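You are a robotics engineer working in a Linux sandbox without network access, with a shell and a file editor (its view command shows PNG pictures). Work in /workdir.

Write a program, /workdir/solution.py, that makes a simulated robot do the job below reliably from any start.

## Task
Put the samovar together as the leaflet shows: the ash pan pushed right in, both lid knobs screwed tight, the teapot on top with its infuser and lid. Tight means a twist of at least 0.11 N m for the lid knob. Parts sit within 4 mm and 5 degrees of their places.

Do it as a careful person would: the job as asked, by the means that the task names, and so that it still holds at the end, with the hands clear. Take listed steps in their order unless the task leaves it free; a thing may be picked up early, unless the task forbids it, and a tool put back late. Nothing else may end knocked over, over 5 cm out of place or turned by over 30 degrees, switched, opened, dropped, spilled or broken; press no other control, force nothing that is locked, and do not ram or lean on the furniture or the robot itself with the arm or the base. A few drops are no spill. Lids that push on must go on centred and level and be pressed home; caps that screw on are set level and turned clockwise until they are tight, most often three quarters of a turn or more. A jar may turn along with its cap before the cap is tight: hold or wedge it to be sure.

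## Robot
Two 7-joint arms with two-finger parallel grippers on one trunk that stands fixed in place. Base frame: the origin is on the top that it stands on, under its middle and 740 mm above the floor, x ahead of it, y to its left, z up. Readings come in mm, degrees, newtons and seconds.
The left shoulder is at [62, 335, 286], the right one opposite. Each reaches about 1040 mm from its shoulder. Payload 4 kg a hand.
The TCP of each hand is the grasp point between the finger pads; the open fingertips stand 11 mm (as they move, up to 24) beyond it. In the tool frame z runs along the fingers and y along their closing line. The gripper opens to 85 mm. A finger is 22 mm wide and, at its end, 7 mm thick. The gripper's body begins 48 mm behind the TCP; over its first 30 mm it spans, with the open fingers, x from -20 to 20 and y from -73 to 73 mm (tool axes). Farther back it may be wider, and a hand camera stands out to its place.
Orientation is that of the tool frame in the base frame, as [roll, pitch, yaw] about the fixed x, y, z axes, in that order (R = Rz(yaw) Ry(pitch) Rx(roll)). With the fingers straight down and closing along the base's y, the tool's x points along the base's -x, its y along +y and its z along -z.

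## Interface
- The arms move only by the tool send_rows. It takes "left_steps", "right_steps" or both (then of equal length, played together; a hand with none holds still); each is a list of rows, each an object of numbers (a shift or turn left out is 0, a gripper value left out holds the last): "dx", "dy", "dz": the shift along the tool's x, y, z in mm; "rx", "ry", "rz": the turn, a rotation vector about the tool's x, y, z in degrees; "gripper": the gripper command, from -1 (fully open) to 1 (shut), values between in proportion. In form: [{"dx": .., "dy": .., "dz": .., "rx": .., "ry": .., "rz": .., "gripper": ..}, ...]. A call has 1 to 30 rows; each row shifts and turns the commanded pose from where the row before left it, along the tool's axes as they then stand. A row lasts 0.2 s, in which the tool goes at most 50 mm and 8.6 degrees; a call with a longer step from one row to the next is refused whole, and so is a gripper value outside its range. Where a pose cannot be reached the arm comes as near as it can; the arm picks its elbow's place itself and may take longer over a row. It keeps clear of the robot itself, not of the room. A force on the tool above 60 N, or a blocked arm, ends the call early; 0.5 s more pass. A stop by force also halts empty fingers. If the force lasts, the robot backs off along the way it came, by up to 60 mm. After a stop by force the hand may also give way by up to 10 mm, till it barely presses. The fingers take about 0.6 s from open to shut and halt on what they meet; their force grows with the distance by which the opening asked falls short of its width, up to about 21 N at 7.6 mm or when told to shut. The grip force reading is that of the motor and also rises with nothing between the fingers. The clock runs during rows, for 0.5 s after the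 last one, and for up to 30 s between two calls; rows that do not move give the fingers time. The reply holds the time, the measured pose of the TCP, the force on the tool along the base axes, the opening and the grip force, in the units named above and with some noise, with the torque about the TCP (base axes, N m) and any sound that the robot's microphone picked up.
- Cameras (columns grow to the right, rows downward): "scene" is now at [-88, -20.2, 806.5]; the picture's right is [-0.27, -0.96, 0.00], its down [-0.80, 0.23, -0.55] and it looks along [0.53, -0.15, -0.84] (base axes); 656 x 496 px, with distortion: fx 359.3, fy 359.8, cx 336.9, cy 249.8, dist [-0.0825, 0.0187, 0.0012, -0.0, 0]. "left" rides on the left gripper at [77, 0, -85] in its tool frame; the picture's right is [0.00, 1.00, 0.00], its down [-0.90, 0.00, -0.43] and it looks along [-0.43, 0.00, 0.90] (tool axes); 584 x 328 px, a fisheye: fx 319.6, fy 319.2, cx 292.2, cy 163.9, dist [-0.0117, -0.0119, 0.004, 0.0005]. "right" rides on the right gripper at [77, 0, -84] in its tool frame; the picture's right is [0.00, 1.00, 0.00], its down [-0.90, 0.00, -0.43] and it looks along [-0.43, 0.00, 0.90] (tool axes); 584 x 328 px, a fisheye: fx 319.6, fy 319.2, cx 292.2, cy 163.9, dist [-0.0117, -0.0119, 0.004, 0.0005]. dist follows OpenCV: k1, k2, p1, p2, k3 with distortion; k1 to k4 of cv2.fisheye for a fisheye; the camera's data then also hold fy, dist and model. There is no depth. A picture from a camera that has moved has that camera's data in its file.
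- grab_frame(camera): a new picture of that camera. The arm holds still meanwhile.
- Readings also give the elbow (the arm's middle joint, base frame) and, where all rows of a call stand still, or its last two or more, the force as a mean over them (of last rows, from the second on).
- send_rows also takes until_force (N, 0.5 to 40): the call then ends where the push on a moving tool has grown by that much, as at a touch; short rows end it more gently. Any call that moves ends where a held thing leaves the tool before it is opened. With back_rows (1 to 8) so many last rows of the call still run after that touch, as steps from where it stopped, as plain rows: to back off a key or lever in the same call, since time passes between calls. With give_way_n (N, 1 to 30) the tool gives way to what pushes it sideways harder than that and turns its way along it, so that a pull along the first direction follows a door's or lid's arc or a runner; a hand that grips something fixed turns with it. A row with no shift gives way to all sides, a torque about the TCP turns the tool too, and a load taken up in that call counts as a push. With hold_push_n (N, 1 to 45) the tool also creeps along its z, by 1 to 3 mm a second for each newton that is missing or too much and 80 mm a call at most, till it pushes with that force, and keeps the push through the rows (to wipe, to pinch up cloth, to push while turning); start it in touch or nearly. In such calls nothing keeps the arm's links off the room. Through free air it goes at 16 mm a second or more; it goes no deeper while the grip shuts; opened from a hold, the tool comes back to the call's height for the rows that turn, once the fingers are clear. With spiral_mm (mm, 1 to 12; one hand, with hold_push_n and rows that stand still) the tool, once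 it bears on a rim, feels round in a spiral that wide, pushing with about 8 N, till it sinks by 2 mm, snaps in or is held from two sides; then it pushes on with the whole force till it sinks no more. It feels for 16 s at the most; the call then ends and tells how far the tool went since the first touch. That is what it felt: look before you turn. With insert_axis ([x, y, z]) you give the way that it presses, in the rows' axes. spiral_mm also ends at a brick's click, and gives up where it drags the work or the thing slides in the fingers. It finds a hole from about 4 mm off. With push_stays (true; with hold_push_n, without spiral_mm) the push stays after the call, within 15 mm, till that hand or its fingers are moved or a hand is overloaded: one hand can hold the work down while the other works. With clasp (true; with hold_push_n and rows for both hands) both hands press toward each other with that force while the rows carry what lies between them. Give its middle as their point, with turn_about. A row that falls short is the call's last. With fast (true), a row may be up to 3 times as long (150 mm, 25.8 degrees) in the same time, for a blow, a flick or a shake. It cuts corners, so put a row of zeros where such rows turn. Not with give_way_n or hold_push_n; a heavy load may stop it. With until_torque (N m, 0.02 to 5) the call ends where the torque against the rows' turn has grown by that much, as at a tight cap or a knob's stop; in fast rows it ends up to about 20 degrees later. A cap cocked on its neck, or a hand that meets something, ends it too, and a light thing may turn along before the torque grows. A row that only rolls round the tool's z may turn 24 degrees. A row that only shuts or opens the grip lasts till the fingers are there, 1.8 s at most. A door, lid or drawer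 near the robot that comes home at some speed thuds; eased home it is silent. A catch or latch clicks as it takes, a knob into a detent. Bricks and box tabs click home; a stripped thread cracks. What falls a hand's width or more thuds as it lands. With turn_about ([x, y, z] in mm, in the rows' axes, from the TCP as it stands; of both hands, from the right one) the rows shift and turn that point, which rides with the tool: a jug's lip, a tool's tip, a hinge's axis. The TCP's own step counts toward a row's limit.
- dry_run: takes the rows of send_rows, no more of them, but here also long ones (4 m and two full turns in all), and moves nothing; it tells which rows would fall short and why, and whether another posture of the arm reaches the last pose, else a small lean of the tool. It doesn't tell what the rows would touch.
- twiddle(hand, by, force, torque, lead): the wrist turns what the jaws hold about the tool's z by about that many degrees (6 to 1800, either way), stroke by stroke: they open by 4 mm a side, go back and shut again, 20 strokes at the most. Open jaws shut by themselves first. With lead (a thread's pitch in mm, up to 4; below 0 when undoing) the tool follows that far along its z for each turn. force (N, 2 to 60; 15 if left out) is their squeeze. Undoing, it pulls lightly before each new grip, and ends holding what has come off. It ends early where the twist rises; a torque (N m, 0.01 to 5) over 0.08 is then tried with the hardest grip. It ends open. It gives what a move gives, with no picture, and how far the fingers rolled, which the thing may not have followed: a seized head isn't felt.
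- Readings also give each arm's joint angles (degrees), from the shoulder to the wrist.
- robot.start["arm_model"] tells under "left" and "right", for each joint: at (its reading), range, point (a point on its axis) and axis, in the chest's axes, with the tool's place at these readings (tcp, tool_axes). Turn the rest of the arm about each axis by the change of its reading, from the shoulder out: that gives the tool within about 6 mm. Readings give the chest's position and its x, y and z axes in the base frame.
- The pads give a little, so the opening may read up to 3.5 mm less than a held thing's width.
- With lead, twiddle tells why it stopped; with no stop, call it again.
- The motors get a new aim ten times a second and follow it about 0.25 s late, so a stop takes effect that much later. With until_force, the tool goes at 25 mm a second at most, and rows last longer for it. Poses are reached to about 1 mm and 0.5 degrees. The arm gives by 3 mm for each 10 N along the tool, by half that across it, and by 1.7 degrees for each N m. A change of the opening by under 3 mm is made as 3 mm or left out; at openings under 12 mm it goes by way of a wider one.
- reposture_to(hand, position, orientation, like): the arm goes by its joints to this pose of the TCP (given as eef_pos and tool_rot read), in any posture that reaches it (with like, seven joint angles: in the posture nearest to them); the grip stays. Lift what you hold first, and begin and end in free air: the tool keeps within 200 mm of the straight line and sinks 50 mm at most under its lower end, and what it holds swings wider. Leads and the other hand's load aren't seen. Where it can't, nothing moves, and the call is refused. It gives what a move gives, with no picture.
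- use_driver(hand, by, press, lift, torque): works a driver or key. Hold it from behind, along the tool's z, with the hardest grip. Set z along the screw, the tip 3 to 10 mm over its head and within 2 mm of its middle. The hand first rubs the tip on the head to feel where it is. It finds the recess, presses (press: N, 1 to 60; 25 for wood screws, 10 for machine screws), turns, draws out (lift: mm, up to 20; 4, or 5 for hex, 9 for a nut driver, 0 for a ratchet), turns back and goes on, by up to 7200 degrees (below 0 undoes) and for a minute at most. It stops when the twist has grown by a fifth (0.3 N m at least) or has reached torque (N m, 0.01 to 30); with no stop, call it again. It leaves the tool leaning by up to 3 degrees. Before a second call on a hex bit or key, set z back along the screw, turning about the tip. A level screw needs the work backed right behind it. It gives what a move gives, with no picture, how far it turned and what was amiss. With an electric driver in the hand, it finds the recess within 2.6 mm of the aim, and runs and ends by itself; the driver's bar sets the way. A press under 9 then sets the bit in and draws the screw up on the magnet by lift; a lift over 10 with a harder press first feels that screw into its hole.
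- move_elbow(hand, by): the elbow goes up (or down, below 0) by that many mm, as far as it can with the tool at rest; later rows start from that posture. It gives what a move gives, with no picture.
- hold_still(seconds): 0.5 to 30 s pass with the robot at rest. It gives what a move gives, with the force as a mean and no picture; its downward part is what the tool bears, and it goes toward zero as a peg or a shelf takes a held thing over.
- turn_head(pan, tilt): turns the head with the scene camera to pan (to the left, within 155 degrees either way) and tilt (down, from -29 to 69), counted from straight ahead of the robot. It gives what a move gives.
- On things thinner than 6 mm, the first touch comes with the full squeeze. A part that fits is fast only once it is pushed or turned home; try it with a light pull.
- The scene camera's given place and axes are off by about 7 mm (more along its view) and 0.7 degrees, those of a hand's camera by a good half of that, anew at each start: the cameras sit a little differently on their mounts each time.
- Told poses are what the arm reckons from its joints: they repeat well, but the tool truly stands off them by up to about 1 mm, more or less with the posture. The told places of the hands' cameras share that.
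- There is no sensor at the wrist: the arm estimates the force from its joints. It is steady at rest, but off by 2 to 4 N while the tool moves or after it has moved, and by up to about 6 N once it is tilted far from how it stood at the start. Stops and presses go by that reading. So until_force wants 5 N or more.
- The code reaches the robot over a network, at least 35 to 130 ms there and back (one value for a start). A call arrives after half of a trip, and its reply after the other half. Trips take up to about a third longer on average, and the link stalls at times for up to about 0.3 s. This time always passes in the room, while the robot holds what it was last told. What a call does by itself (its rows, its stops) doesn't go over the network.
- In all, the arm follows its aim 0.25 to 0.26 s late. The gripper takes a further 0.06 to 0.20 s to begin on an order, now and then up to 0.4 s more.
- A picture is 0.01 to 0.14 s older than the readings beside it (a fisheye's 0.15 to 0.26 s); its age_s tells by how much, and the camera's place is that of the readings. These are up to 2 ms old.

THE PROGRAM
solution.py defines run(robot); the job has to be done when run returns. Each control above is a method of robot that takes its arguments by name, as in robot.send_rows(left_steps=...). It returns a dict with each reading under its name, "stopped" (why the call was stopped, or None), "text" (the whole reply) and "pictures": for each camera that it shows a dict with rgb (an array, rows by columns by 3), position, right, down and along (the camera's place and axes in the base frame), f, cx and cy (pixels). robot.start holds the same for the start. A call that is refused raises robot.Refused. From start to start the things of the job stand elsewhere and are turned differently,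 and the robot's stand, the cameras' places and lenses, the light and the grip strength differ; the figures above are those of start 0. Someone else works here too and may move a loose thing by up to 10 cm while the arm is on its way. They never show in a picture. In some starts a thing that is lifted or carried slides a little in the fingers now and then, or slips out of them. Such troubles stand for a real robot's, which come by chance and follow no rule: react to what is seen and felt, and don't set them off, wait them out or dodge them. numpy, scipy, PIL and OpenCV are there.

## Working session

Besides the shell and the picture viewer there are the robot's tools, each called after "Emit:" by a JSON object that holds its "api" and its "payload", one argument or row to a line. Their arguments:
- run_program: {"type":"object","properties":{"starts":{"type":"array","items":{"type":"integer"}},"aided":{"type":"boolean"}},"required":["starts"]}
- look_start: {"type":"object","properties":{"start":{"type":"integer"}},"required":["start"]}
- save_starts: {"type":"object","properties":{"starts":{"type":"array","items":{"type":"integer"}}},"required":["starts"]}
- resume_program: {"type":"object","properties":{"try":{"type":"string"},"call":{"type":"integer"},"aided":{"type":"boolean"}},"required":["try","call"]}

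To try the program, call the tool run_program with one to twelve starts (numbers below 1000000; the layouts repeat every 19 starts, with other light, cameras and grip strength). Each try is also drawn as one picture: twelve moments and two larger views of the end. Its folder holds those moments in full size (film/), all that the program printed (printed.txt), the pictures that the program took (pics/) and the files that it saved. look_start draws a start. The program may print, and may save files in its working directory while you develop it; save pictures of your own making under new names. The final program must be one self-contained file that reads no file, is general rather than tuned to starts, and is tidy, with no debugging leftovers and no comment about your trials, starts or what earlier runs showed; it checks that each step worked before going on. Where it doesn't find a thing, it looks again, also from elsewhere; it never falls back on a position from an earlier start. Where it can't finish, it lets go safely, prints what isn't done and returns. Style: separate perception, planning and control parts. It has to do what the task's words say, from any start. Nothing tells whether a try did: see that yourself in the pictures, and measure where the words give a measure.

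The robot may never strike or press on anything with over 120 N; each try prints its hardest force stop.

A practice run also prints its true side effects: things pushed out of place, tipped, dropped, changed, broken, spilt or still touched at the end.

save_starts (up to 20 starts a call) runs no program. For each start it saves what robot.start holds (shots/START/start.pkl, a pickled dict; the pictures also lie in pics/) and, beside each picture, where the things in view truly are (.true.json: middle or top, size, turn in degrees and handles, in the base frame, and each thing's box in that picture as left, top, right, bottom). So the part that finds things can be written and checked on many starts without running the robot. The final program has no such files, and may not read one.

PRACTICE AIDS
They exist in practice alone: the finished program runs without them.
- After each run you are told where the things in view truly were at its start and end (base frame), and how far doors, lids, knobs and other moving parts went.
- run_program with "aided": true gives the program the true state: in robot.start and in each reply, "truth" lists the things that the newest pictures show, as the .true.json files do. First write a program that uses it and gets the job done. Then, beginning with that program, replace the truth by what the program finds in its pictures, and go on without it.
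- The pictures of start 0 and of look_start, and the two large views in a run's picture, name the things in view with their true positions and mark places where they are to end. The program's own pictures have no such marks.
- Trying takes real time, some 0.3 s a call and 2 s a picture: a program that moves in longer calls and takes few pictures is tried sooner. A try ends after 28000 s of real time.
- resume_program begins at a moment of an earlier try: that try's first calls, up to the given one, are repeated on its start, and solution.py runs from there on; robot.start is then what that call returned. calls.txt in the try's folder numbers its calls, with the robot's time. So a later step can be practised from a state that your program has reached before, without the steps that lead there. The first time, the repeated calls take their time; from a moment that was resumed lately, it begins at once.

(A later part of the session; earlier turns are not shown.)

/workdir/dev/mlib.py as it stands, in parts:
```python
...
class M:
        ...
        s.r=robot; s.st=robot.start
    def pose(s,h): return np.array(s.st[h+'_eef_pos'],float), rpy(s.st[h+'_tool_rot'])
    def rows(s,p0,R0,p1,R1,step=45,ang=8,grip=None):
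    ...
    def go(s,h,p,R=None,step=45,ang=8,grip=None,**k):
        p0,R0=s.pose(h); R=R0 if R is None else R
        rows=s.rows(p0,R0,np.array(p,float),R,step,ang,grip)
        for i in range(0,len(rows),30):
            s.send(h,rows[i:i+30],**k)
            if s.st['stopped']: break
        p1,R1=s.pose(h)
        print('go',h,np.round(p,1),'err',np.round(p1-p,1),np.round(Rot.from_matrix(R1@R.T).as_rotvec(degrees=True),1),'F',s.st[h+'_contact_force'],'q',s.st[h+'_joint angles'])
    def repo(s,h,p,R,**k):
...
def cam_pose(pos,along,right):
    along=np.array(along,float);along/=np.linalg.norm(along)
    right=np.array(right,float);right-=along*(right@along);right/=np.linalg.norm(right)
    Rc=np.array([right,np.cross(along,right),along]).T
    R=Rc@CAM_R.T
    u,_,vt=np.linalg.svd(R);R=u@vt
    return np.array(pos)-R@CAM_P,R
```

View /workdir/pics/a.png

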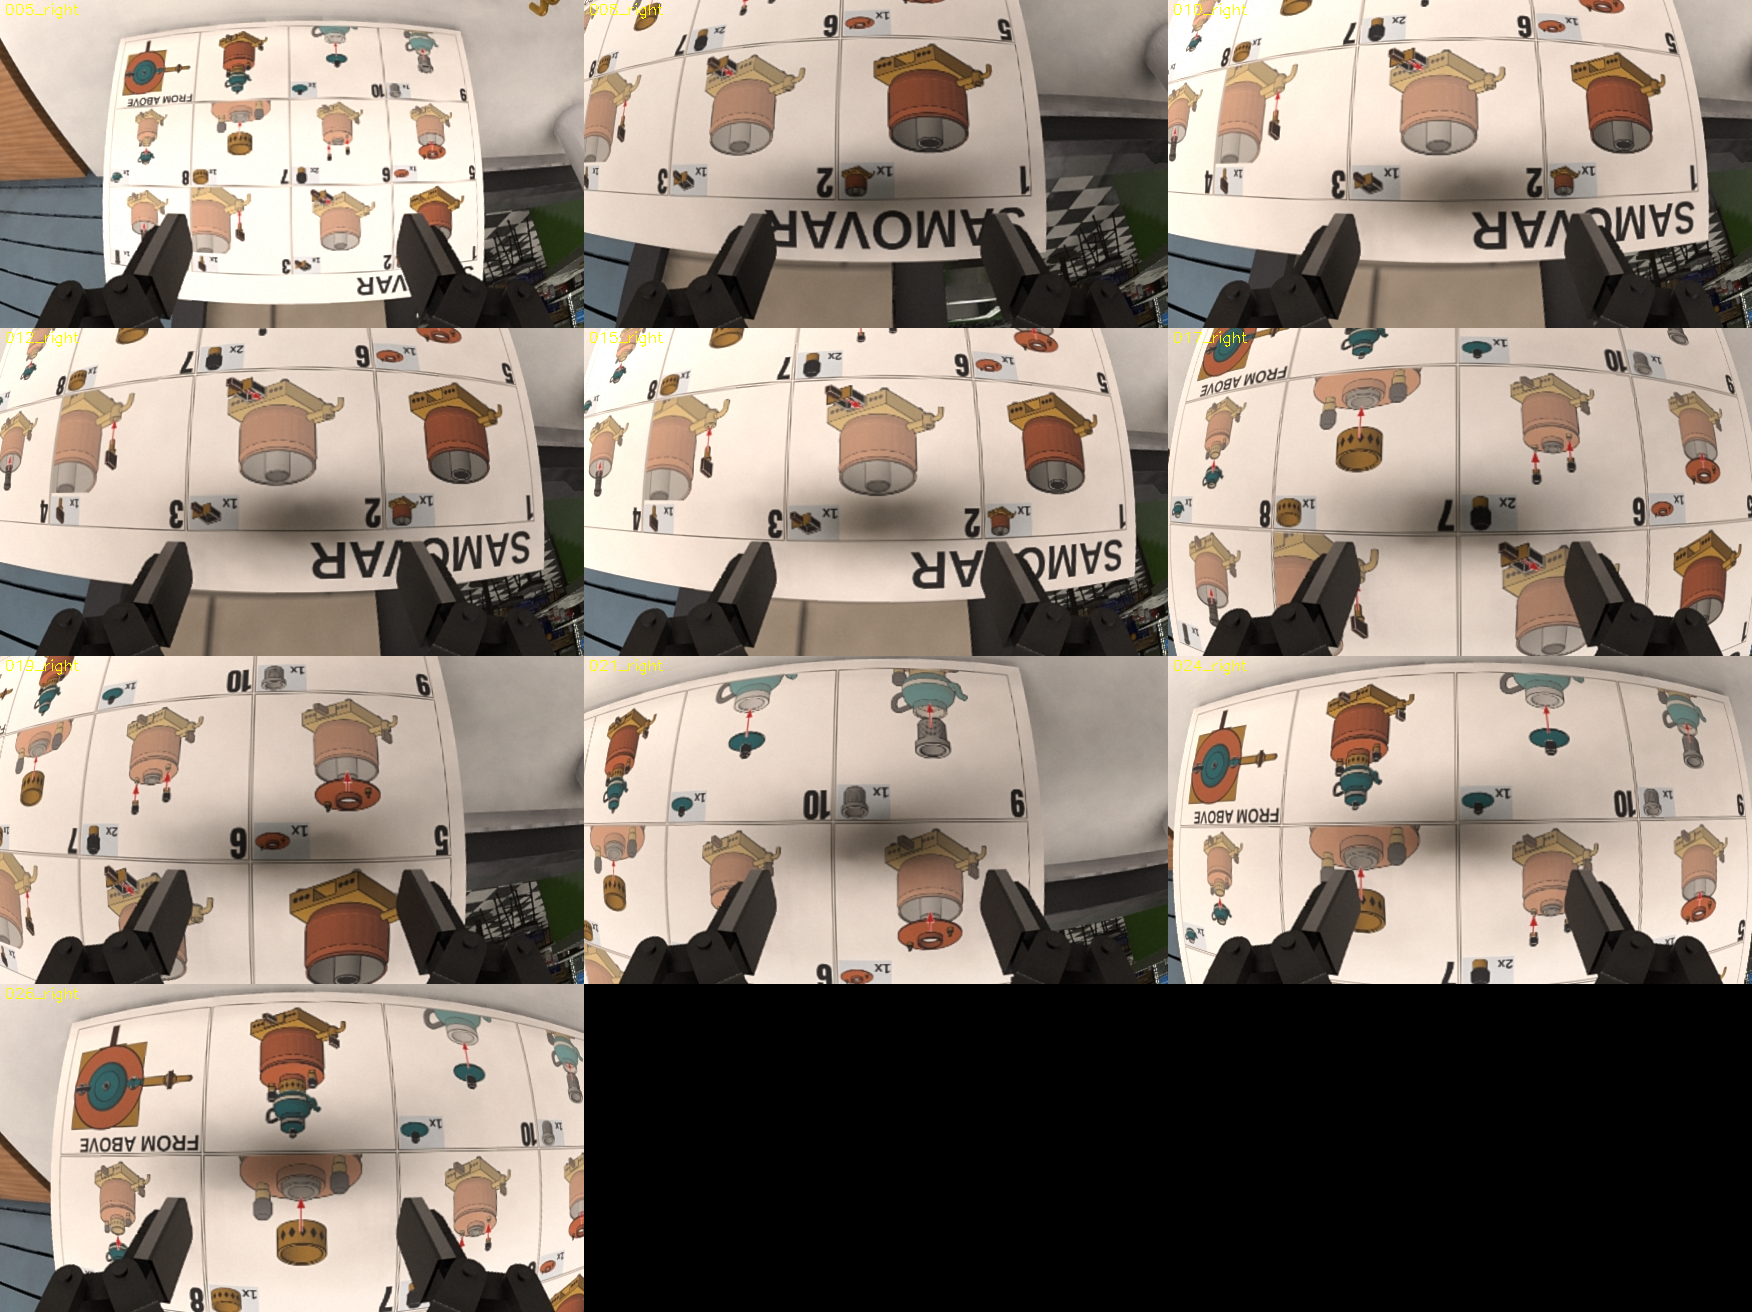

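```bash
cd /workdir; cat > dev/rect.py <<'EOF'
import cv2,numpy as np,json,sys
def proj(c,P):
    P=np.asarray(P,float)-np.array(c['position'])
    x=P@np.array(c['right']);y=P@np.array(c['down']);z=P@np.array(c['along'])
    k=c['dist']
    if c['model']=='fisheye':
        r=np.hypot(x,y)+1e-9;t=np.arctan2(r,z);td=t*(1+k[0]*t**2+k[1]*t**4+k[2]*t**6+k[3]*t**8)
        return np.stack([c['f']*td*x/r+c['cx'],c['fy']*td*y/r+c['cy']],-1)
    x=x/z;y=y/z;r2=x*x+y*y;s=1+k[0]*r2+k[1]*r2*r2+k[4]*r2**3
    return np.stack([c['f']*(x*s+2*k[2]*x*y+k[3]*(r2+2*x*x))+c['cx'],c['fy']*(y*s+k[2]*(r2+2*y*y)+2*k[3]*x*y)+c['cy']],-1)
def load(f):
    c=json.load(open(f[:-4]+'.json'));c['bgr']=cv2.imread(f);c['rgb']=c['bgr'][...,::-1].copy();return c
def plane(c,o,u,v,w,h,s):
    a,b=np.meshgrid((np.arange(int(w*s))/s-w/2),(np.arange(int(h*s))/s-h/2))
    P=np.array(o)+a[...,None]*np.array(u)+b[...,None]*np.array(v)
    uv=proj(c,P).astype(np.float32)
    return cv2.remap(c['bgr'],uv[...,0],uv[...,1],cv2.INTER_CUBIC)
EOF
python3 - <<'EOF'
import cv2,numpy as np
d='/workdir/runs/004_start5/pics/'
def cr(n,x0,y0,x1,y1):
    i=cv2.imread(d+n+'_right.png')[y0:y1,x0:x1][::-1,::-1]
    return cv2.resize(i,(640,600),interpolation=cv2.INTER_CUBIC)
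a=[cr('008',250,30,430,200),cr('012',200,35,370,195),cr('012',30,45,180,190),cr('019',260,35,440,200),cr('026',60,25,210,170),cr('026',220,10,380,160)]
cv2.imwrite('/workdir/pics/a.png',np.vstack([np.hstack(a[:3]),np.hstack(a[3:])]))
a=[cr('019',80,35,240,185),cr('026',220,150,380,300),cr('017',0,50,130,190),cr('021',260,0,430,160),cr('021',90,0,250,150),cr('012',0,70,100,170)]
cv2.imwrite('/workdir/pics/b.png',np.vstack([np.hstack(a[:3]),np.hstack(a[3:])]))
EOF
```

```text
(no output)
```

View /workdir/pics/a.png

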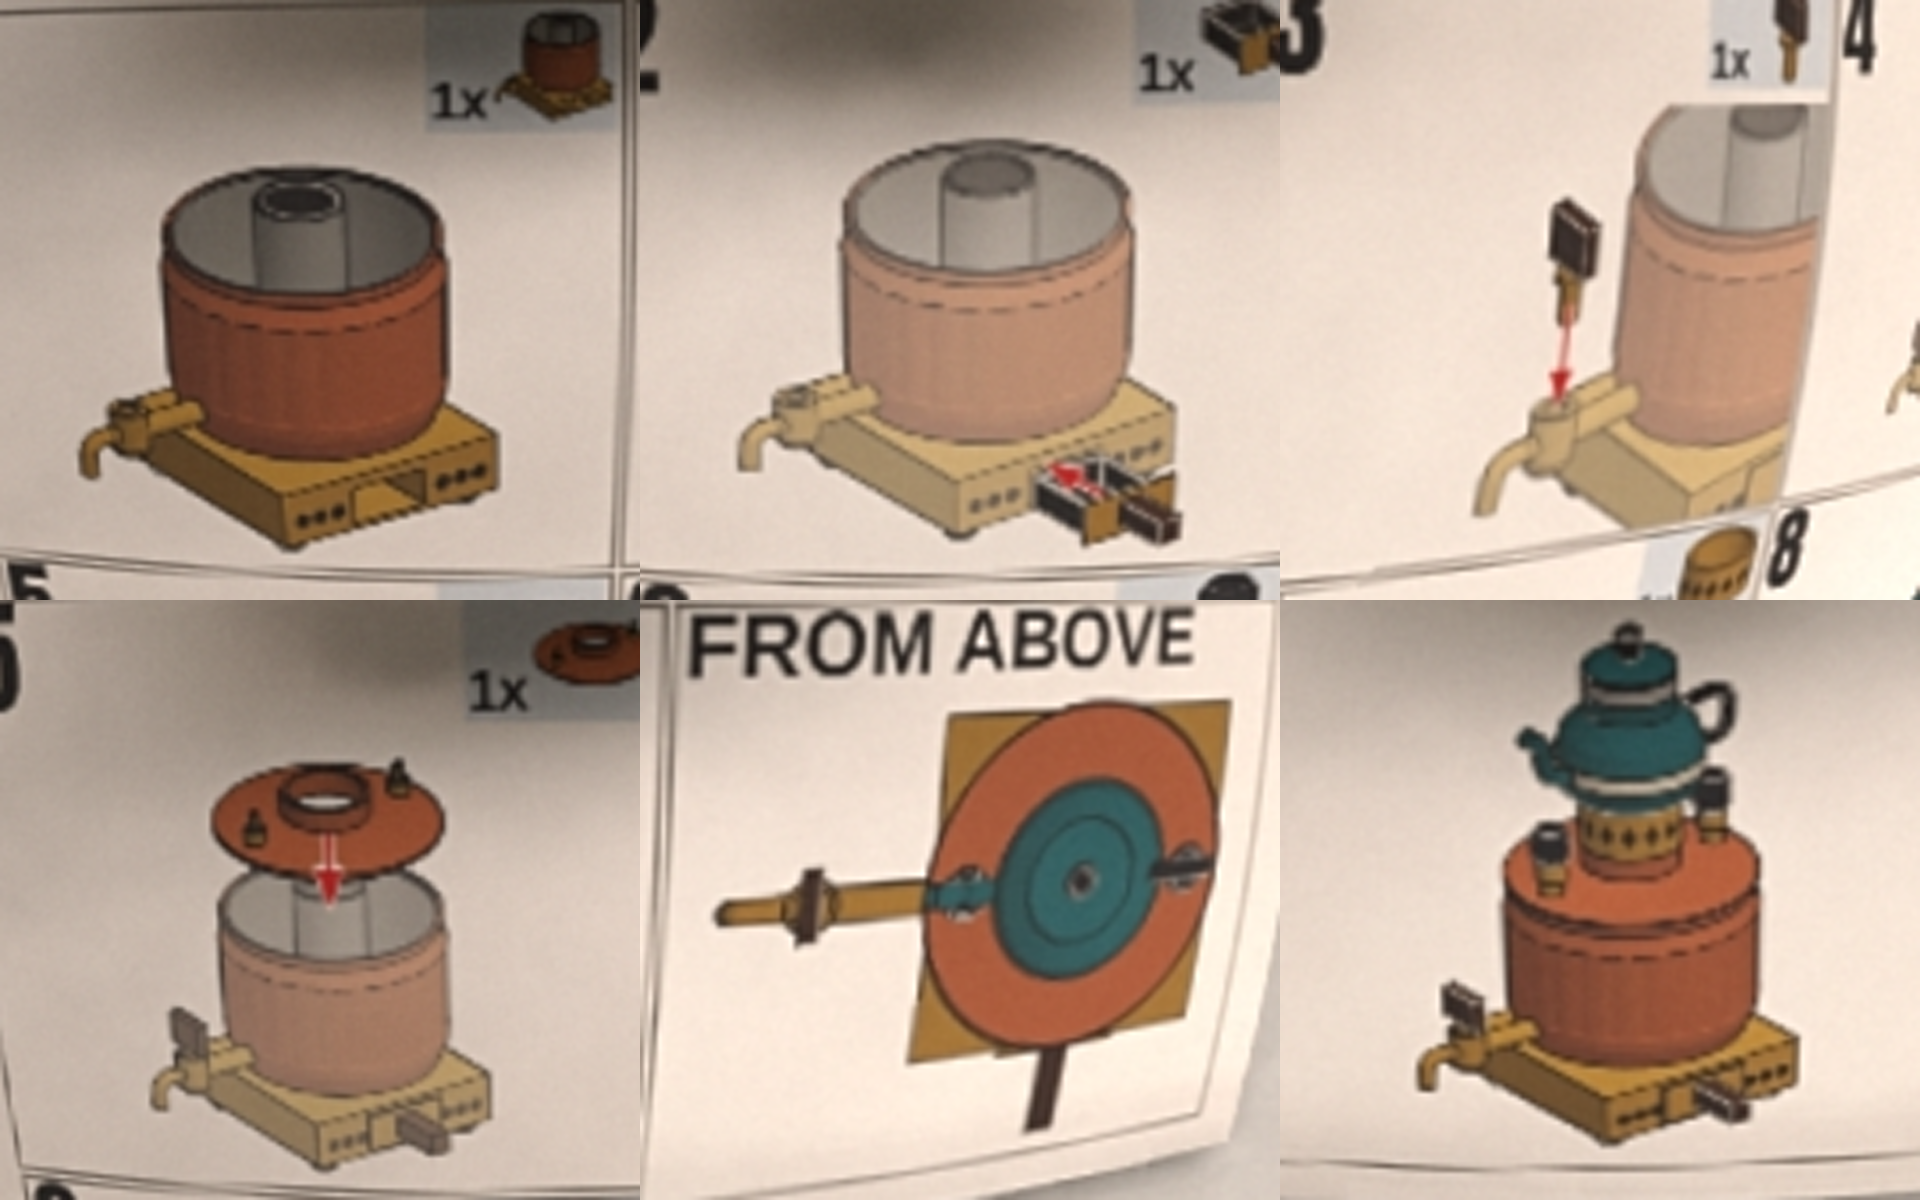

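View /workdir/pics/b.png

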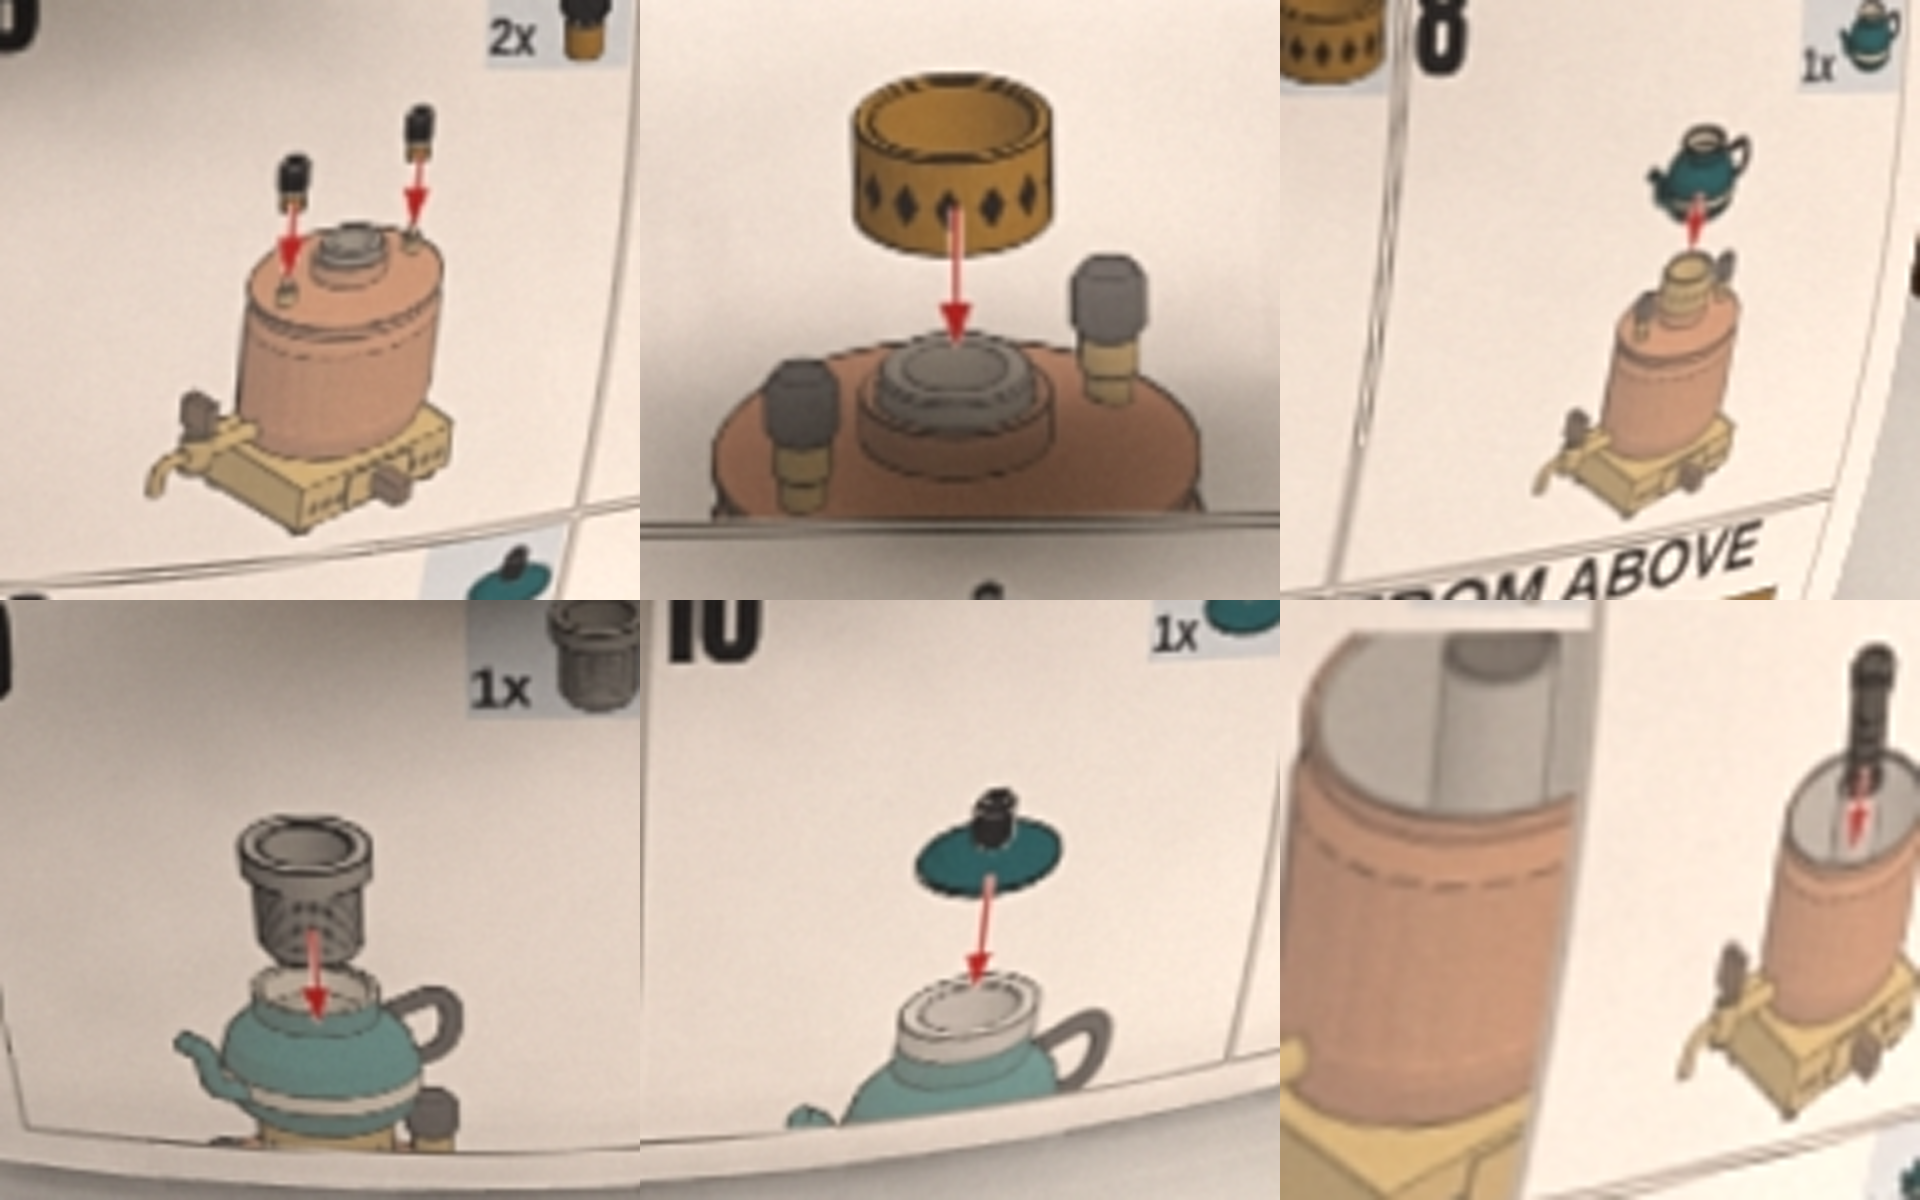

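```bash
cd /workdir; python3 - <<'EOF'
import pickle,numpy as np
from scipy.spatial.transform import Rotation as Rot
np.set_printoptions(precision=3,suppress=True,linewidth=150)
for s in (0,7):
  st=pickle.load(open(f'shots/{s}/start.pkl','rb'))
  for h in ('left','right'):
    m=st['arm_model'][h]
    P=np.array(m['point']);A=np.array(m['axis']);t=np.array(m['tcp']);T=np.array(m['tool_axes'])
    for i in range(7):
        R=Rot.from_rotvec(A[i]/np.linalg.norm(A[i])*np.radians(-m['at'][i])).as_matrix()
        P[i+1:]=(P[i+1:]-P[i])@R.T+P[i];A[i+1:]=A[i+1:]@R.T;t=R@(t-P[i])+P[i];T=T@R.T
    print(h);print(np.c_[P,A]);print(t);print(T)
EOF
python3 - <<'EOF'
import sys;sys.path.insert(0,'/workdir/dev')
from rect import *
ims=[]
for s in (0,5,13,16,10,15):
    c=load(f'/workdir/shots/{s}/pics/000_scene.png')
    im=plane(c,[400,0,0],[0,-1,0],[-1,0,0],2000,2000,0.32)
    for k in range(-1000,1001,200):
        cv2.line(im,(int((k+1000)*.32),0),(int((k+1000)*.32),640),(0,255,0) if k==0 else (0,120,0),1)
        cv2.line(im,(0,int((k+1000)*.32)),(640,int((k+1000)*.32)),(0,255,0) if k==400 else (0,120,0),1)
    ims.append(im)
cv2.imwrite('/workdir/pics/a.png',np.vstack([np.hstack(ims[:3]),np.hstack(ims[3:])]))
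EOF
```

```text
left
[[  60.     330.    -128.3      0.       0.      -1.   ]
 [  59.987  335.331    0.       0.       1.       0.   ]
 [  60.027  341.756  210.448    0.       0.       1.   ]
 [  60.044  335.35   420.759   -0.       1.       0.   ]
 [  60.037  328.961  629.169    0.      -0.       1.   ]
 [  60.018  328.804  735.093    0.       1.      -0.   ]
 [  60.018  328.691  902.593    0.      -0.       1.   ]]
[  60.012  328.688 1044.593]
[[-1.  0.  0.]
 [-0. -1. -0.]
 [ 0. -0.  1.]]
right
[[  60.    -330.    -128.3      0.       0.       1.   ]
 [  60.034 -335.36     0.       0.       1.       0.   ]
 [  59.965 -341.731  210.372   -0.      -0.      -1.   ]
 [  60.004 -335.36   420.758    0.       1.      -0.   ]
 [  60.038 -328.944  629.197   -0.      -0.      -1.   ]
 [  60.01  -328.746  735.148    0.       1.      -0.   ]
 [  60.025 -328.588  902.548   -0.      -0.      -1.   ]]
[  60.042 -328.65  1044.648]
[[-1. -0.  0.]
 [-0. -1.  0.]
 [ 0.  0.  1.]]
left
[[  60.     330.    -128.3      0.       0.      -1.   ]
 [  59.97   335.376    0.      -0.       1.       0.   ]
 [  59.931  341.797  210.454   -0.      -0.       1.   ]
 [  59.975  335.509  420.788   -0.       1.      -0.   ]
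 [  59.86   329.112  629.2     -0.       0.       1.   ]
 [  59.873  328.836  735.137    0.       1.      -0.   ]
 [  59.841  328.756  902.637   -0.       0.       1.   ]]
[  59.796  328.749 1044.637]
[[-1. -0. -0.]
 [ 0. -1.  0.]
 [-0.  0.  1.]]
right
[[  60.    -330.    -128.3      0.       0.       1.   ]
 [  60.025 -335.36     0.       0.       1.       0.   ]
 [  60.027 -341.764  210.468   -0.       0.      -1.   ]
 [  59.977 -335.368  420.773    0.       1.       0.   ]
 [  59.947 -328.974  629.244   -0.      -0.      -1.   ]
 [  59.996 -328.802  735.139    0.       1.       0.   ]
 [  59.998 -328.628  902.639    0.       0.      -1.   ]]
[  59.968 -328.669 1044.639]
[[-1.  0. -0.]
 [-0. -1. -0.]
 [-0. -0.  1.]]
```

View /workdir/pics/a.png

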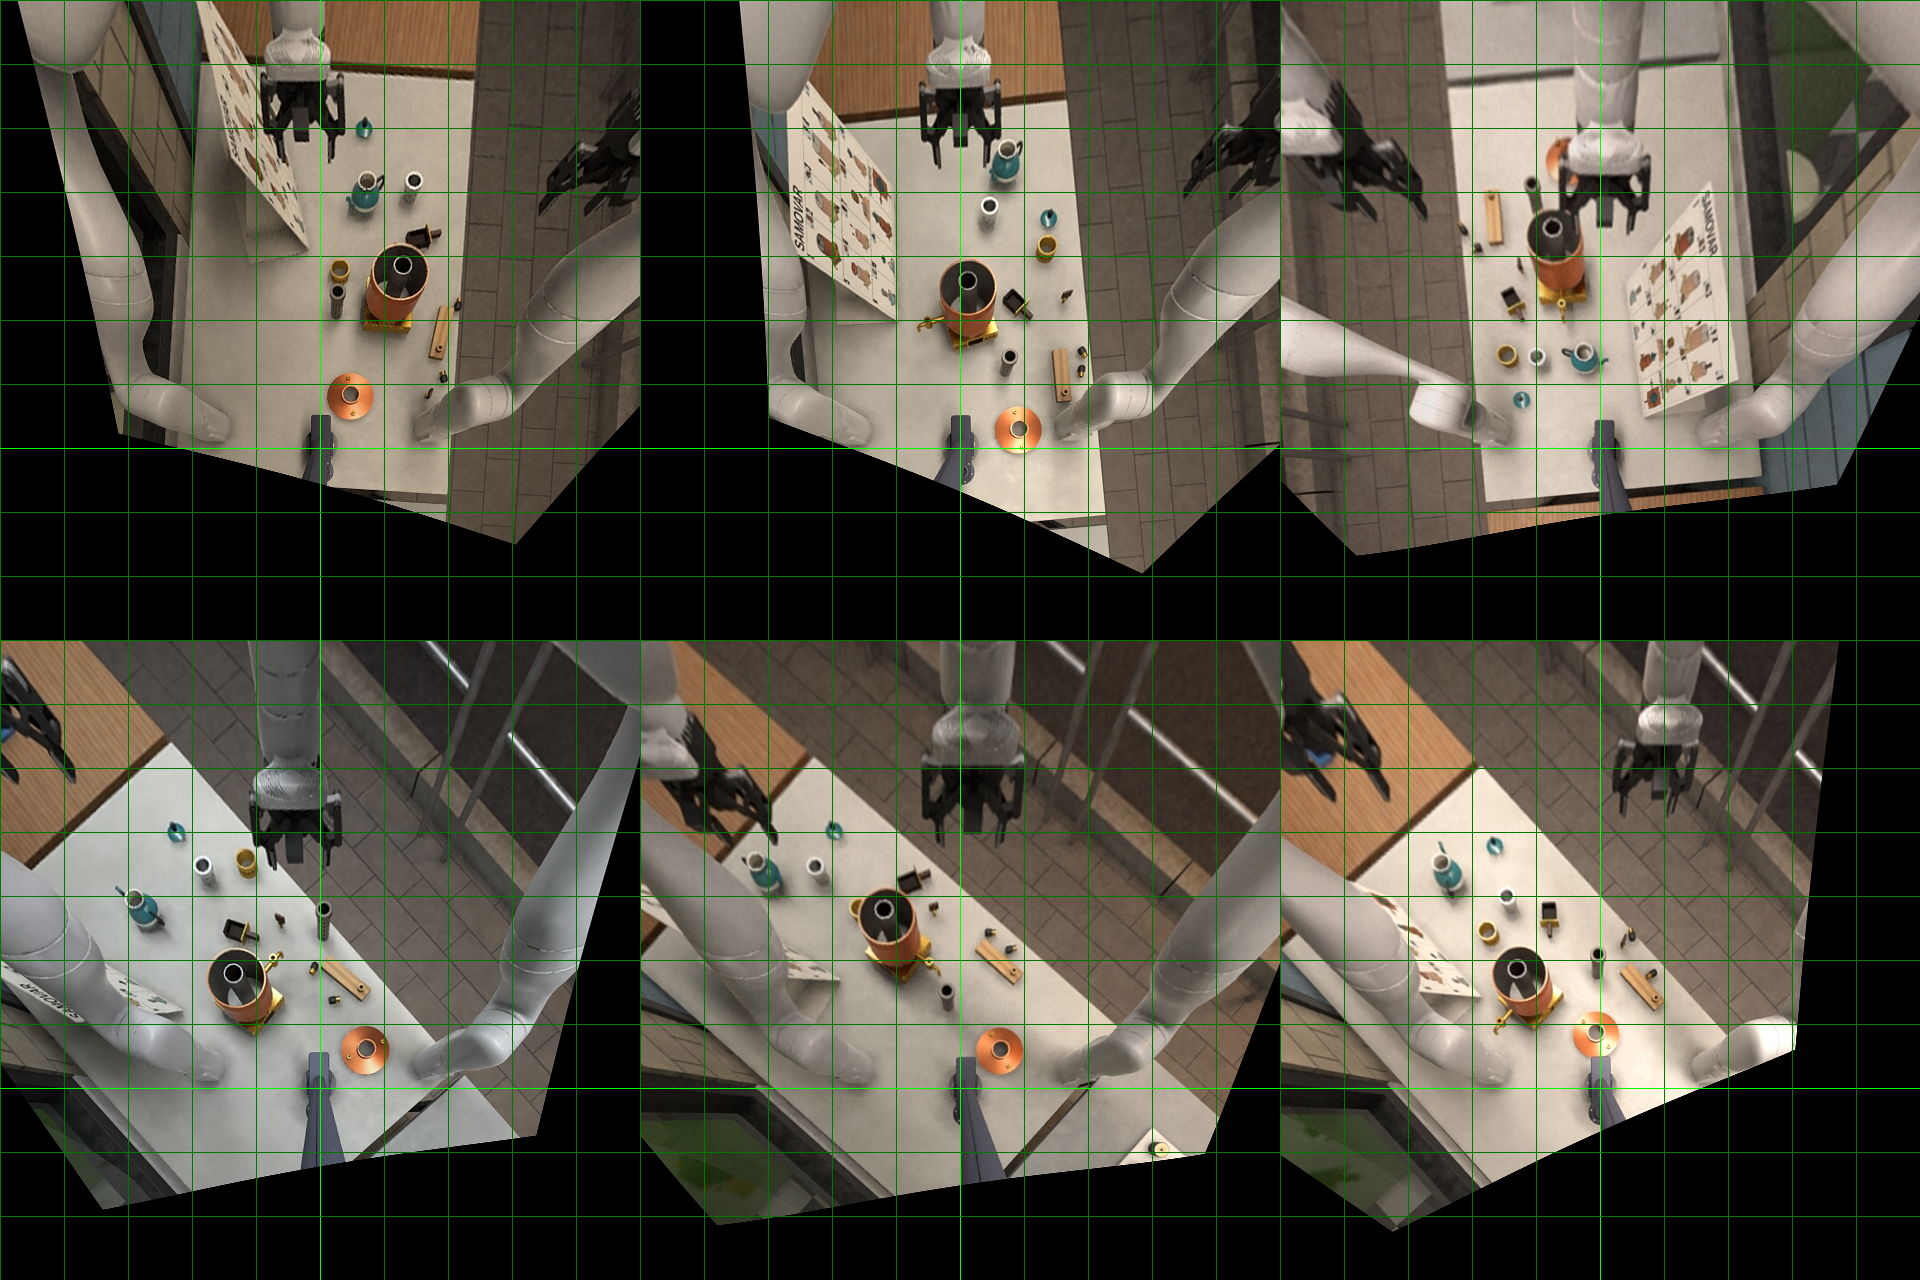

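```bash
mkdir -p /workdir/src; cd /workdir/src; cat > a_base.py <<'EOF'
"""Assembles the samovar as its leaflet shows.

Lengths are in mm, angles in degrees and poses are 4 x 4 matrices in the base frame.
The file has five parts: geometry, models, perception, planning and control; the job comes last.
"""
import itertools
from dataclasses import dataclass, field

import cv2
import numpy as np
from scipy import ndimage
from scipy.spatial.transform import Rotation

# ======================================================================================
# Geometry
# ======================================================================================

X, Y, Z = np.eye(3)
HANDS = ("left", "right")


class Trouble(Exception):
    """A step did not go as planned."""


def unit(v):
    v = np.asarray(v, float)
    return v / (np.linalg.norm(v, axis=-1, keepdims=True) + 1e-12)


def wrap(angle, period=360.0):
    return (angle + period / 2) % period - period / 2


def rotation(axis, angle):
    return Rotation.from_rotvec(unit(axis) * angle, degrees=True).as_matrix()


def rotvec(R):
    return Rotation.from_matrix(R).as_rotvec(degrees=True)


def pose(p=(0, 0, 0), R=None):
    T = np.eye(4)
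    T[:3, 3] = p
    if R is not None:
        T[:3, :3] = R
    return T


def shift(x=0.0, y=0.0, z=0.0):
    return pose((x, y, z))


def turn(axis, angle):
    return pose(R=rotation(axis, angle))


def inverse(T):
    return pose(-T[:3, :3].T @ T[:3, 3], T[:3, :3].T)


def apply(T, points):
    return np.asarray(points, float) @ T[:3, :3].T + T[:3, 3]


def moved(T, v):
    """T shifted by v in the base frame."""
    return pose(T[:3, 3] + v, T[:3, :3])


def heading(v):
    return float(np.degrees(np.arctan2(v[1], v[0])))


def angle_between(a, b):
    return float(np.degrees(np.arccos(np.clip(unit(a) @ unit(b), -1, 1))))


def gap(A, B):
    """Distance and angle between two poses."""
    return np.linalg.norm(A[:3, 3] - B[:3, 3]), np.linalg.norm(rotvec(A[:3, :3].T @ B[:3, :3]))


def between(A, B, s):
    R = A[:3, :3] @ Rotation.from_rotvec(s * rotvec(A[:3, :3].T @ B[:3, :3]), degrees=True).as_matrix()
    return pose(A[:3, 3] + s * (B[:3, 3] - A[:3, 3]), R)


def frame(p, z, x):
    """The pose at p with that z axis and its x axis as near to x as can be."""
    z = unit(z)
    x = unit(x - z * (z @ x))
    return pose(p, np.column_stack([x, np.cross(z, x), z]))


def swing(a, b):
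    """The least rotation that takes direction a to direction b."""
    return rotation(np.cross(a, b), angle_between(a, b))
EOF
cat > /workdir/dev/kin0.py <<'EOF'
from a_base import *

def spin_matrices(axis, angles):
    K = np.cross(np.eye(3), axis)
    a = np.radians(angles)[:, None, None]
    return np.eye(3) + np.sin(a) * K + (1 - np.cos(a)) * (K @ K)


class Arm:
    """Kinematics of one arm; joint angles come as arrays of shape (n, 7)."""

    def __init__(self, model, chest):
        points, axes = np.array(model["point"], float), unit(model["axis"])
        tool = pose(model["tcp"], Rotation.from_matrix(np.array(model["tool_axes"]).T).as_matrix())
        for i, angle in enumerate(model["at"]):
            back = pose(points[i]) @ turn(axes[i], -angle) @ pose(-points[i])
            points[i + 1:], axes[i + 1:] = apply(back, points[i + 1:]), axes[i + 1:] @ back[:3, :3].T
            tool = back @ tool
        self.points, self.axes, self.tool = apply(chest, points), axes @ chest[:3, :3].T, chest @ tool
        self.signs = np.sign(self.axes[:, 1] + self.axes[:, 2])
        self.low, self.high = np.array(model["range"], float).T
        self.shoulder = self.points[1]
        self.upper, self.fore = self.points[3, 2] - self.points[1, 2], self.points[5, 2] - self.points[3, 2]
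        self.hand = self.tool[2, 3] - self.points[5, 2]

    def forward(self, q):
        """Joint points, joint axes and the tool's pose."""
        q = np.atleast_2d(q)
        R, p = np.tile(np.eye(3), (len(q), 1, 1)), np.tile(self.points[0], (len(q), 1))
        points, axes = np.empty((len(q), 7, 3)), np.empty((len(q), 7, 3))
        links = np.diff(np.vstack([self.points, self.tool[:3, 3]]), axis=0)
        for i in range(7):
            points[:, i], axes[:, i] = p, R @ self.axes[i]
            R = R @ spin_matrices(self.axes[i], q[:, i])
            p = p + R @ links[i]
        T = np.tile(np.eye(4), (len(q), 1, 1))
        T[:, :3, :3], T[:, :3, 3] = R @ self.tool[:3, :3], p
        return points, axes, T

    def tool_pose(self, q):
        return self.forward(q)[2][0]

    def slack(self, q):
        """How far the joints are from their ends."""
        return np.minimum(q - self.low, self.high - q).min(axis=-1)

    def refine(self, q, T, rounds=5):
        """The postures nearest to q that put the tool at T, and which of them do."""
        q = np.array(q, float, ndmin=2)
        for i in range(rounds + 1):
            points, axes, now = self.forward(q)
            D = T[..., :3, :3] @ now[:, :3, :3].transpose(0, 2, 1)
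            twist = 0.5 * np.stack([D[:, 2, 1] - D[:, 1, 2], D[:, 0, 2] - D[:, 2, 0], D[:, 1, 0] - D[:, 0, 1]], 1)
            error = np.hstack([T[..., :3, 3] - now[:, :3, 3], 300 * twist])
            done = np.linalg.norm(error, axis=1) < 0.3
            if i == rounds or done.all():
                return q, done
            J = np.concatenate([np.cross(axes, now[:, None, :3, 3] - points), 300 * axes], axis=2)
            step = J @ np.linalg.solve(J.transpose(0, 2, 1) @ J + 20 * np.eye(6), error[..., None])
            q += np.clip(np.degrees(step[..., 0]), -15, 15)

    def postures(self, T, slack=6.0, swivels=np.arange(-100, 101, 12.5)):
        """Postures that put the tool at T, for a row of elbow places."""
        reach = T[:3, 3] - self.hand * T[:3, 2] - self.shoulder
        span = np.linalg.norm(reach)
        if not 200 < span < self.upper + self.fore - 4:
            return np.empty((0, 7))
        along = reach / span
        up = unit(Z - along * along[2] + 1e-6 * X)
        foot = (span ** 2 + self.upper ** 2 - self.fore ** 2) / (2 * span)
        a = np.radians(swivels)[:, None]
        elbow = foot * along + np.sqrt(self.upper ** 2 - foot ** 2) * (np.cos(a) * up + np.sin(a) * np.cross(along, up))
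        found = []
        for side in (1, -1):
            q1 = np.degrees(np.arctan2(side * elbow[:, 1], side * elbow[:, 0]))
            q2 = side * np.degrees(np.arccos(elbow[:, 2] / self.upper))
            R = spin_matrices(Z, q1) @ spin_matrices(Y, q2)
            fore = np.einsum("nji,nj->ni", R, unit(reach - elbow))
            q3, q4 = np.degrees(np.arctan2(fore[:, 1], fore[:, 0])), np.degrees(np.arccos(fore[:, 2]))
            R = R @ spin_matrices(Z, q3) @ spin_matrices(Y, q4)
            W = R.transpose(0, 2, 1) @ T[:3, :3] @ self.tool[:3, :3].T
            for flip in (1, -1):
                q5 = np.degrees(np.arctan2(flip * W[:, 1, 2], flip * W[:, 0, 2]))
                q6 = flip * np.degrees(np.arccos(np.clip(W[:, 2, 2], -1, 1)))
                q7 = np.degrees(np.arctan2(flip * W[:, 2, 1], -flip * W[:, 2, 0]))
                found.append(np.column_stack([q1, q2, q3, q4, q5, q6, q7]) * self.signs)
        q = np.vstack(found)
        q = q[self.slack(q) > slack - 4]
        if not len(q):
            return q
        q, done = self.refine(q, T)
        return q[done & (self.slack(q) > slack)]
EOF
cd /workdir; python3 - <<'EOF'
import sys;sys.path[:0]=['src','dev']
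from kin0 import *
import pickle,time
np.set_printoptions(precision=1,suppress=True,linewidth=150)
st=pickle.load(open('shots/5/start.pkl','rb'))
ch=pose(st['chest position'],np.array(st['chest axes']).T)
A={h:Arm(st['arm_model'][h],ch) for h in HANDS}
for q,p in [([58.3, 50.2, 26.6, 59.0, -46.5, 60.9, -115.0],[481.1,265.3,194.7]),([44.2, 62.8, 23.8, 40.9, -47.8, 67.3, -111.2],[601.3,225,140.5]),([51.8, 27.0, 58.5, 78.2, -22.8, 87.0, -175.2],[501.2,-201.6,330.7])]:
    print(A['right'].tool_pose(q)[:3,3]-p)
print(A['left'].tool_pose([71.0, -16.7, 29.2, 99.9, 9.7, 94.5, 137.5])[:3,3]-[262.1, 233.9, 407.0],A['left'].forward([71.0, -16.7, 29.2, 99.9, 9.7, 94.5, 137.5])[0])
T=A['right'].tool_pose([44.2, 62.8, 23.8, 40.9, -47.8, 67.3, -111.2])
t=time.time();q=A['right'].postures(T);print(time.time()-t,len(q));print(q[::4])
EOF
```

```text
[ 0.5 -0.2  0.4]
[0.1 0.4 0.8]
[ 0.7 -0.1  0. ]
[-0.2  0.3  0.3] [[[ 60.1 330.1 157.7]
  [ 65.1 331.9 286. ]
  [ 51.4 391.1 487.6]
  [ 27.4 443.7 690. ]
  [177.1 299.6 708.1]
  [255.2 228.6 716.7]
  [258.8 231.6 549.4]]]
0.0023870468139648438 62
[[  56.    81.8  103.2   42.  -121.5   96.9 -109.3]
 [  51.9   67.4   53.9   41.6  -75.3   77.3 -105.7]
 [  37.    62.2   -0.2   40.2  -24.7   62.2 -118.8]
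 [  24.    69.8  -53.6   38.9   31.6   63.1 -139.9]
 [  22.    83.5 -102.2   38.7   82.    78.2 -151.3]
 [  54.3   70.5   66.7   41.7   93.2  -82.3   74.9]
 [  41.2   62.2   13.6   40.6  141.8  -64.8   65.8]
 [  22.4   73.   -66.    38.9 -135.   -65.9   35.7]
 [-127.2  -81.5  -77.2   38.8 -121.8   96.6 -109.1]
 [-130.9  -68.2 -126.3   39.2  -75.4   78.5 -105.3]
 [-149.2  -62.6  165.7   40.8  -11.    60.9 -122.1]
 [-160.7  -72.4  113.5   41.8   44.7   65.3 -143.5]
 [-127.1  -81.5  -77.2   38.8   58.2  -96.6   70.8]
 [-130.8  -68.2 -126.2   39.1  104.6  -78.5   74.6]
 [-156.3  -66.2  138.8   41.6 -162.6  -60.6   46.5]
 [-161.9  -79.9   89.4   42.1 -110.1  -73.6   30. ]]
```

```bash
cd /workdir; cat > dev/plan0.py <<'EOF'
from kin0 import *
@dataclass
class Block:
    name:str; T:np.ndarray; half:tuple; round:bool=False
    def distance(s,P):
        L=np.abs((P-s.T[:3,3])@s.T[:3,:3])
        if s.round: d=np.stack([np.hypot(L[...,0],L[...,1])-s.half[0],L[...,2]-s.half[2]],-1)
        else: d=L-s.half
        return np.linalg.norm(np.maximum(d,0),axis=-1)+np.minimum(d.max(-1),0)
def hand_balls(op=85):
    b=[(0,0,-125,42),(0,0,-100,42),(82,0,-97,30),(50,0,-125,25),(45,25,-165,32),(45,-25,-165,32)]
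    for s in (1,-1):
        b+=[(0,s*52,-65,24),(0,s*20,-65,24),(0,s*(op/2+14),-38,17),(0,s*(op/2+6),-15,13),(0,s*(op/2+4),6,12)]
    return np.array(b,float)
LINK=[(0,1,0.0,50),(0,1,.5,50),(1,3,0,60),(1,3,.15,52),(1,3,.3,50),(1,3,.45,50),(1,3,.6,50),(1,3,.75,50),(1,3,.88,55),(3,5,0,62),(3,5,.2,52),(3,5,.4,46),(3,5,.6,44),(3,5,.8,46),(5,6,0,52),(5,6,.35,46),(5,6,.7,42),(5,6,1,42)]
def balls(arm,q,op=85):
    P,A,T=arm.forward(q)
    c=np.stack([P[:,a]*(1-s)+P[:,b]*s for a,b,s,r in LINK],1)
    h=hand_balls(op)
    c2=np.einsum('nij,kj->nki',T[:,:3,:3],h[:,:3])+T[:,None,:3,3]
    return np.concatenate([c,c2],1),np.r_[[l[3] for l in LINK],h[:,3]]
class Plan:
    def __init__(s,st,wall):
        ch=pose(st['chest position'],np.array(st['chest axes']).T)
        s.A={h:Arm(st['arm_model'][h],ch) for h in HANDS}
        s.blocks=[Block('table',shift(z=-50),(3000,3000,50)),Block('mast',shift(-50,0,450),(160,50,450))]
        p,a=wall
        s.blocks.append(Block('wall',pose(p,rotation(Z,a))@shift(y=500),(3000,500,3000)))
        for t in st['truth']:
            s.blocks.append(Block(t['name'],pose(t['centre'],rotation(Z,t['yaw'])),np.array(t['size'])/2+(6 if t['tilt'] else 0)))
        s.rng=np.random.default_rng(0)
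    def clear(s,h,q,qo):
        c,r=balls(s.A[h],q)
        o='left' if h=='right' else 'right'
        co,ro=balls(s.A[o],qo)
        d=np.full(len(c),1e3)
        for b in s.blocks: d=np.minimum(d,(b.distance(c[:,3:])-r[3:]).min(1))
        d=np.minimum(d,(np.linalg.norm(c[:,3:,None]-co[0],axis=-1)-r[3:,None]-ro).min((1,2))-10)
        own=np.vstack([c[0,:3],c[0,:1]-[0,0,100]])
        d=np.minimum(d,(np.linalg.norm(c[:,14:,None]-own,axis=-1)-r[14:,None]-60).min((1,2)))
        d=np.minimum(d,(np.linalg.norm(c[:,17:,None]-c[:,None,3:8],axis=-1)-r[17:,None]-50).min((1,2)))
        return d
    def free(s,h,a,b,qo,m):
        n=int(np.abs(a-b).max()/2.5)+2
        return s.clear(h,np.linspace(a,b,n),qo).min()>m
    def path(s,h,a,b,qo):
        m=min(20,s.clear(h,np.array([a,b]),qo).min()-3)
        if s.free(h,a,b,qo,m): return [b]
        for sc in (15,25,40,60):
            v=a+(b-a)*s.rng.uniform(0,1,(200,1))+s.rng.normal(0,sc,(200,7))
            v=v[(s.A[h].slack(v)>5)&(s.clear(h,v,qo)>m)]
            v=v[np.argsort(np.linalg.norm(v-a,axis=1)+np.linalg.norm(v-b,axis=1))]
            fa=[];fb=[]
            for x in v[:60]:
                A_,B_=s.free(h,a,x,qo,m),s.free(h,x,b,qo,m)
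                if A_ and B_: return [x,b]
                if A_: fa.append(x)
                if B_: fb.append(x)
            for x in fa[:8]:
                for y in fb[:8]:
                    if s.free(h,x,y,qo,m): return [x,y,b]
class Drv:
    def __init__(s,robot,wall):
        s.r=robot;s.st=robot.start;s.P=Plan(s.st,wall)
    def q(s,h): return np.array(s.st[h+'_joint angles'])
    def T(s,h): return pose(s.st[h+'_eef_pos'],Rotation.from_euler('xyz',s.st[h+'_tool_rot'],degrees=True).as_matrix())
    def other(s,h): return s.q('left' if h=='right' else 'right')
    def joints(s,h,q):
        path=s.P.path(h,s.q(h),np.array(q,float),s.other(h))
        if path is None: print('no path');return False
        for b in path:
            a=s.q(h);n=int(np.abs(a-b).max()/60)+1
            for x in np.linspace(a,b,n+1)[1:]:
                T=s.P.A[h].tool_pose(x);t0=s.st['time_s']
                try: s.st=s.r.reposture_to(hand=h,position=T[:3,3].tolist(),orientation=Rotation.from_matrix(T[:3,:3]).as_euler('xyz',degrees=True).tolist(),like=x.tolist())
                except s.r.Refused as e: print('refused',e,np.round(x));return False
                print('  repo',h,np.round(x),'dq',np.round(s.q(h)-x,1),'dt %.1f'%(s.st['time_s']-t0),'span %.0f'%(np.abs(a-b).max()/n),s.st['stopped'] or '')
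        return True
    def best(s,h,Ts,m=20):
        best=None
        for T in Ts:
            q=s.P.A[h].postures(T)
            if not len(q): continue
            q=q[s.P.clear(h,q,s.other(h))>m]
            if not len(q): continue
            c=np.linalg.norm((q-s.q(h))*[1,1,1,1,.6,.6,.3],axis=1)
            i=c.argmin()
            if best is None or c[i]<best[0]: best=(c[i],q[i])
        return best
    def view(s,h,tgt,dist,elev,az):
        from mlib import cam_pose
        v=rotation(Z,az)@np.array([np.cos(np.radians(elev)),0,np.sin(np.radians(elev))])
        Ts=[]
        for roll in range(0,360,30):
            right=rotation(v,roll)@rotation(Z,az)@Y
            p,R=cam_pose(np.array(tgt)+v*dist,-v,right)
            Ts.append(pose(p,R))
        b=s.best(h,Ts,12)
        if b is None: print('no view',tgt,dist,elev,az);return False
        if not s.joints(h,b[1]): return False
        s.st=s.r.hold_still(seconds=0.5)
        s.st=s.r.grab_frame(camera=h)
        print('VIEW',h,tgt,dist,elev,az,s.st['time_s'])
        return True
EOF
cat > solution.py <<'EOF'
import sys,os,time
sys.path[:0]=['/workdir/dev','/workdir/src']
import numpy as np
def run(robot):
    from plan0 import Drv
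    np.set_printoptions(suppress=True,linewidth=150)
    d=Drv(robot,([0,640,0],45))
    tr={t['name']:t for t in robot.start['truth']}
    t0=time.time()
    d.joints('left',[-10,5,0,50,0,100,140])
    b=tr['samovar boiler'];ya=b['yaw']
    c=np.array(b['centre'])+42.5*np.array([np.cos(np.radians(ya)),np.sin(np.radians(ya)),0])
    for z,dist,el,az in [(170,220,89,0),(110,300,55,-90),(90,300,20,-90),(90,300,25,-135),(30,190,25,-90),(30,190,30,-110),(90,300,25,180),(90,300,40,-50)]:
        d.view('right',[c[0],c[1],z],dist,el,ya+az)
    tap=c-115*np.array([np.cos(np.radians(ya)),np.sin(np.radians(ya)),0]);tap[2]=60
    for dist,el,az in [(160,80,180),(160,25,-90),(160,45,-140)]:
        d.view('right',tap,dist,el,ya+az)
    for n in ['boiler lid','charcoal insert','tap handle','lid knob','small parts block','ash pan']:
        t=tr[n];k=0
        dist=200 if n in('boiler lid','small parts block') else 150
        d.view('right',t['centre'],dist+t['centre'][2],88,0)
        for el,az in [(45,0),(45,-90),(45,180),(45,90),(18,0),(18,-90),(18,180),(18,90)]:
            d.view('right',t['centre'],dist,el,az+t['yaw'])
    d.joints('right',[-10,5,0,50,0,100,-140])
    for n in ['teapot ring','tea infuser','enamel teapot','teapot lid']:
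        t=tr[n]
        dist=180 if n in('enamel teapot',) else 150
        d.view('left',t['centre'],dist+t['centre'][2],88,0)
        for el,az in [(45,0),(45,-90),(45,180),(45,90),(18,0),(18,-90),(18,180),(18,90)]:
            d.view('left',t['centre'],dist,el,az+t['yaw'])
    print('real',time.time()-t0)
EOF
```

```text
(no output)
```

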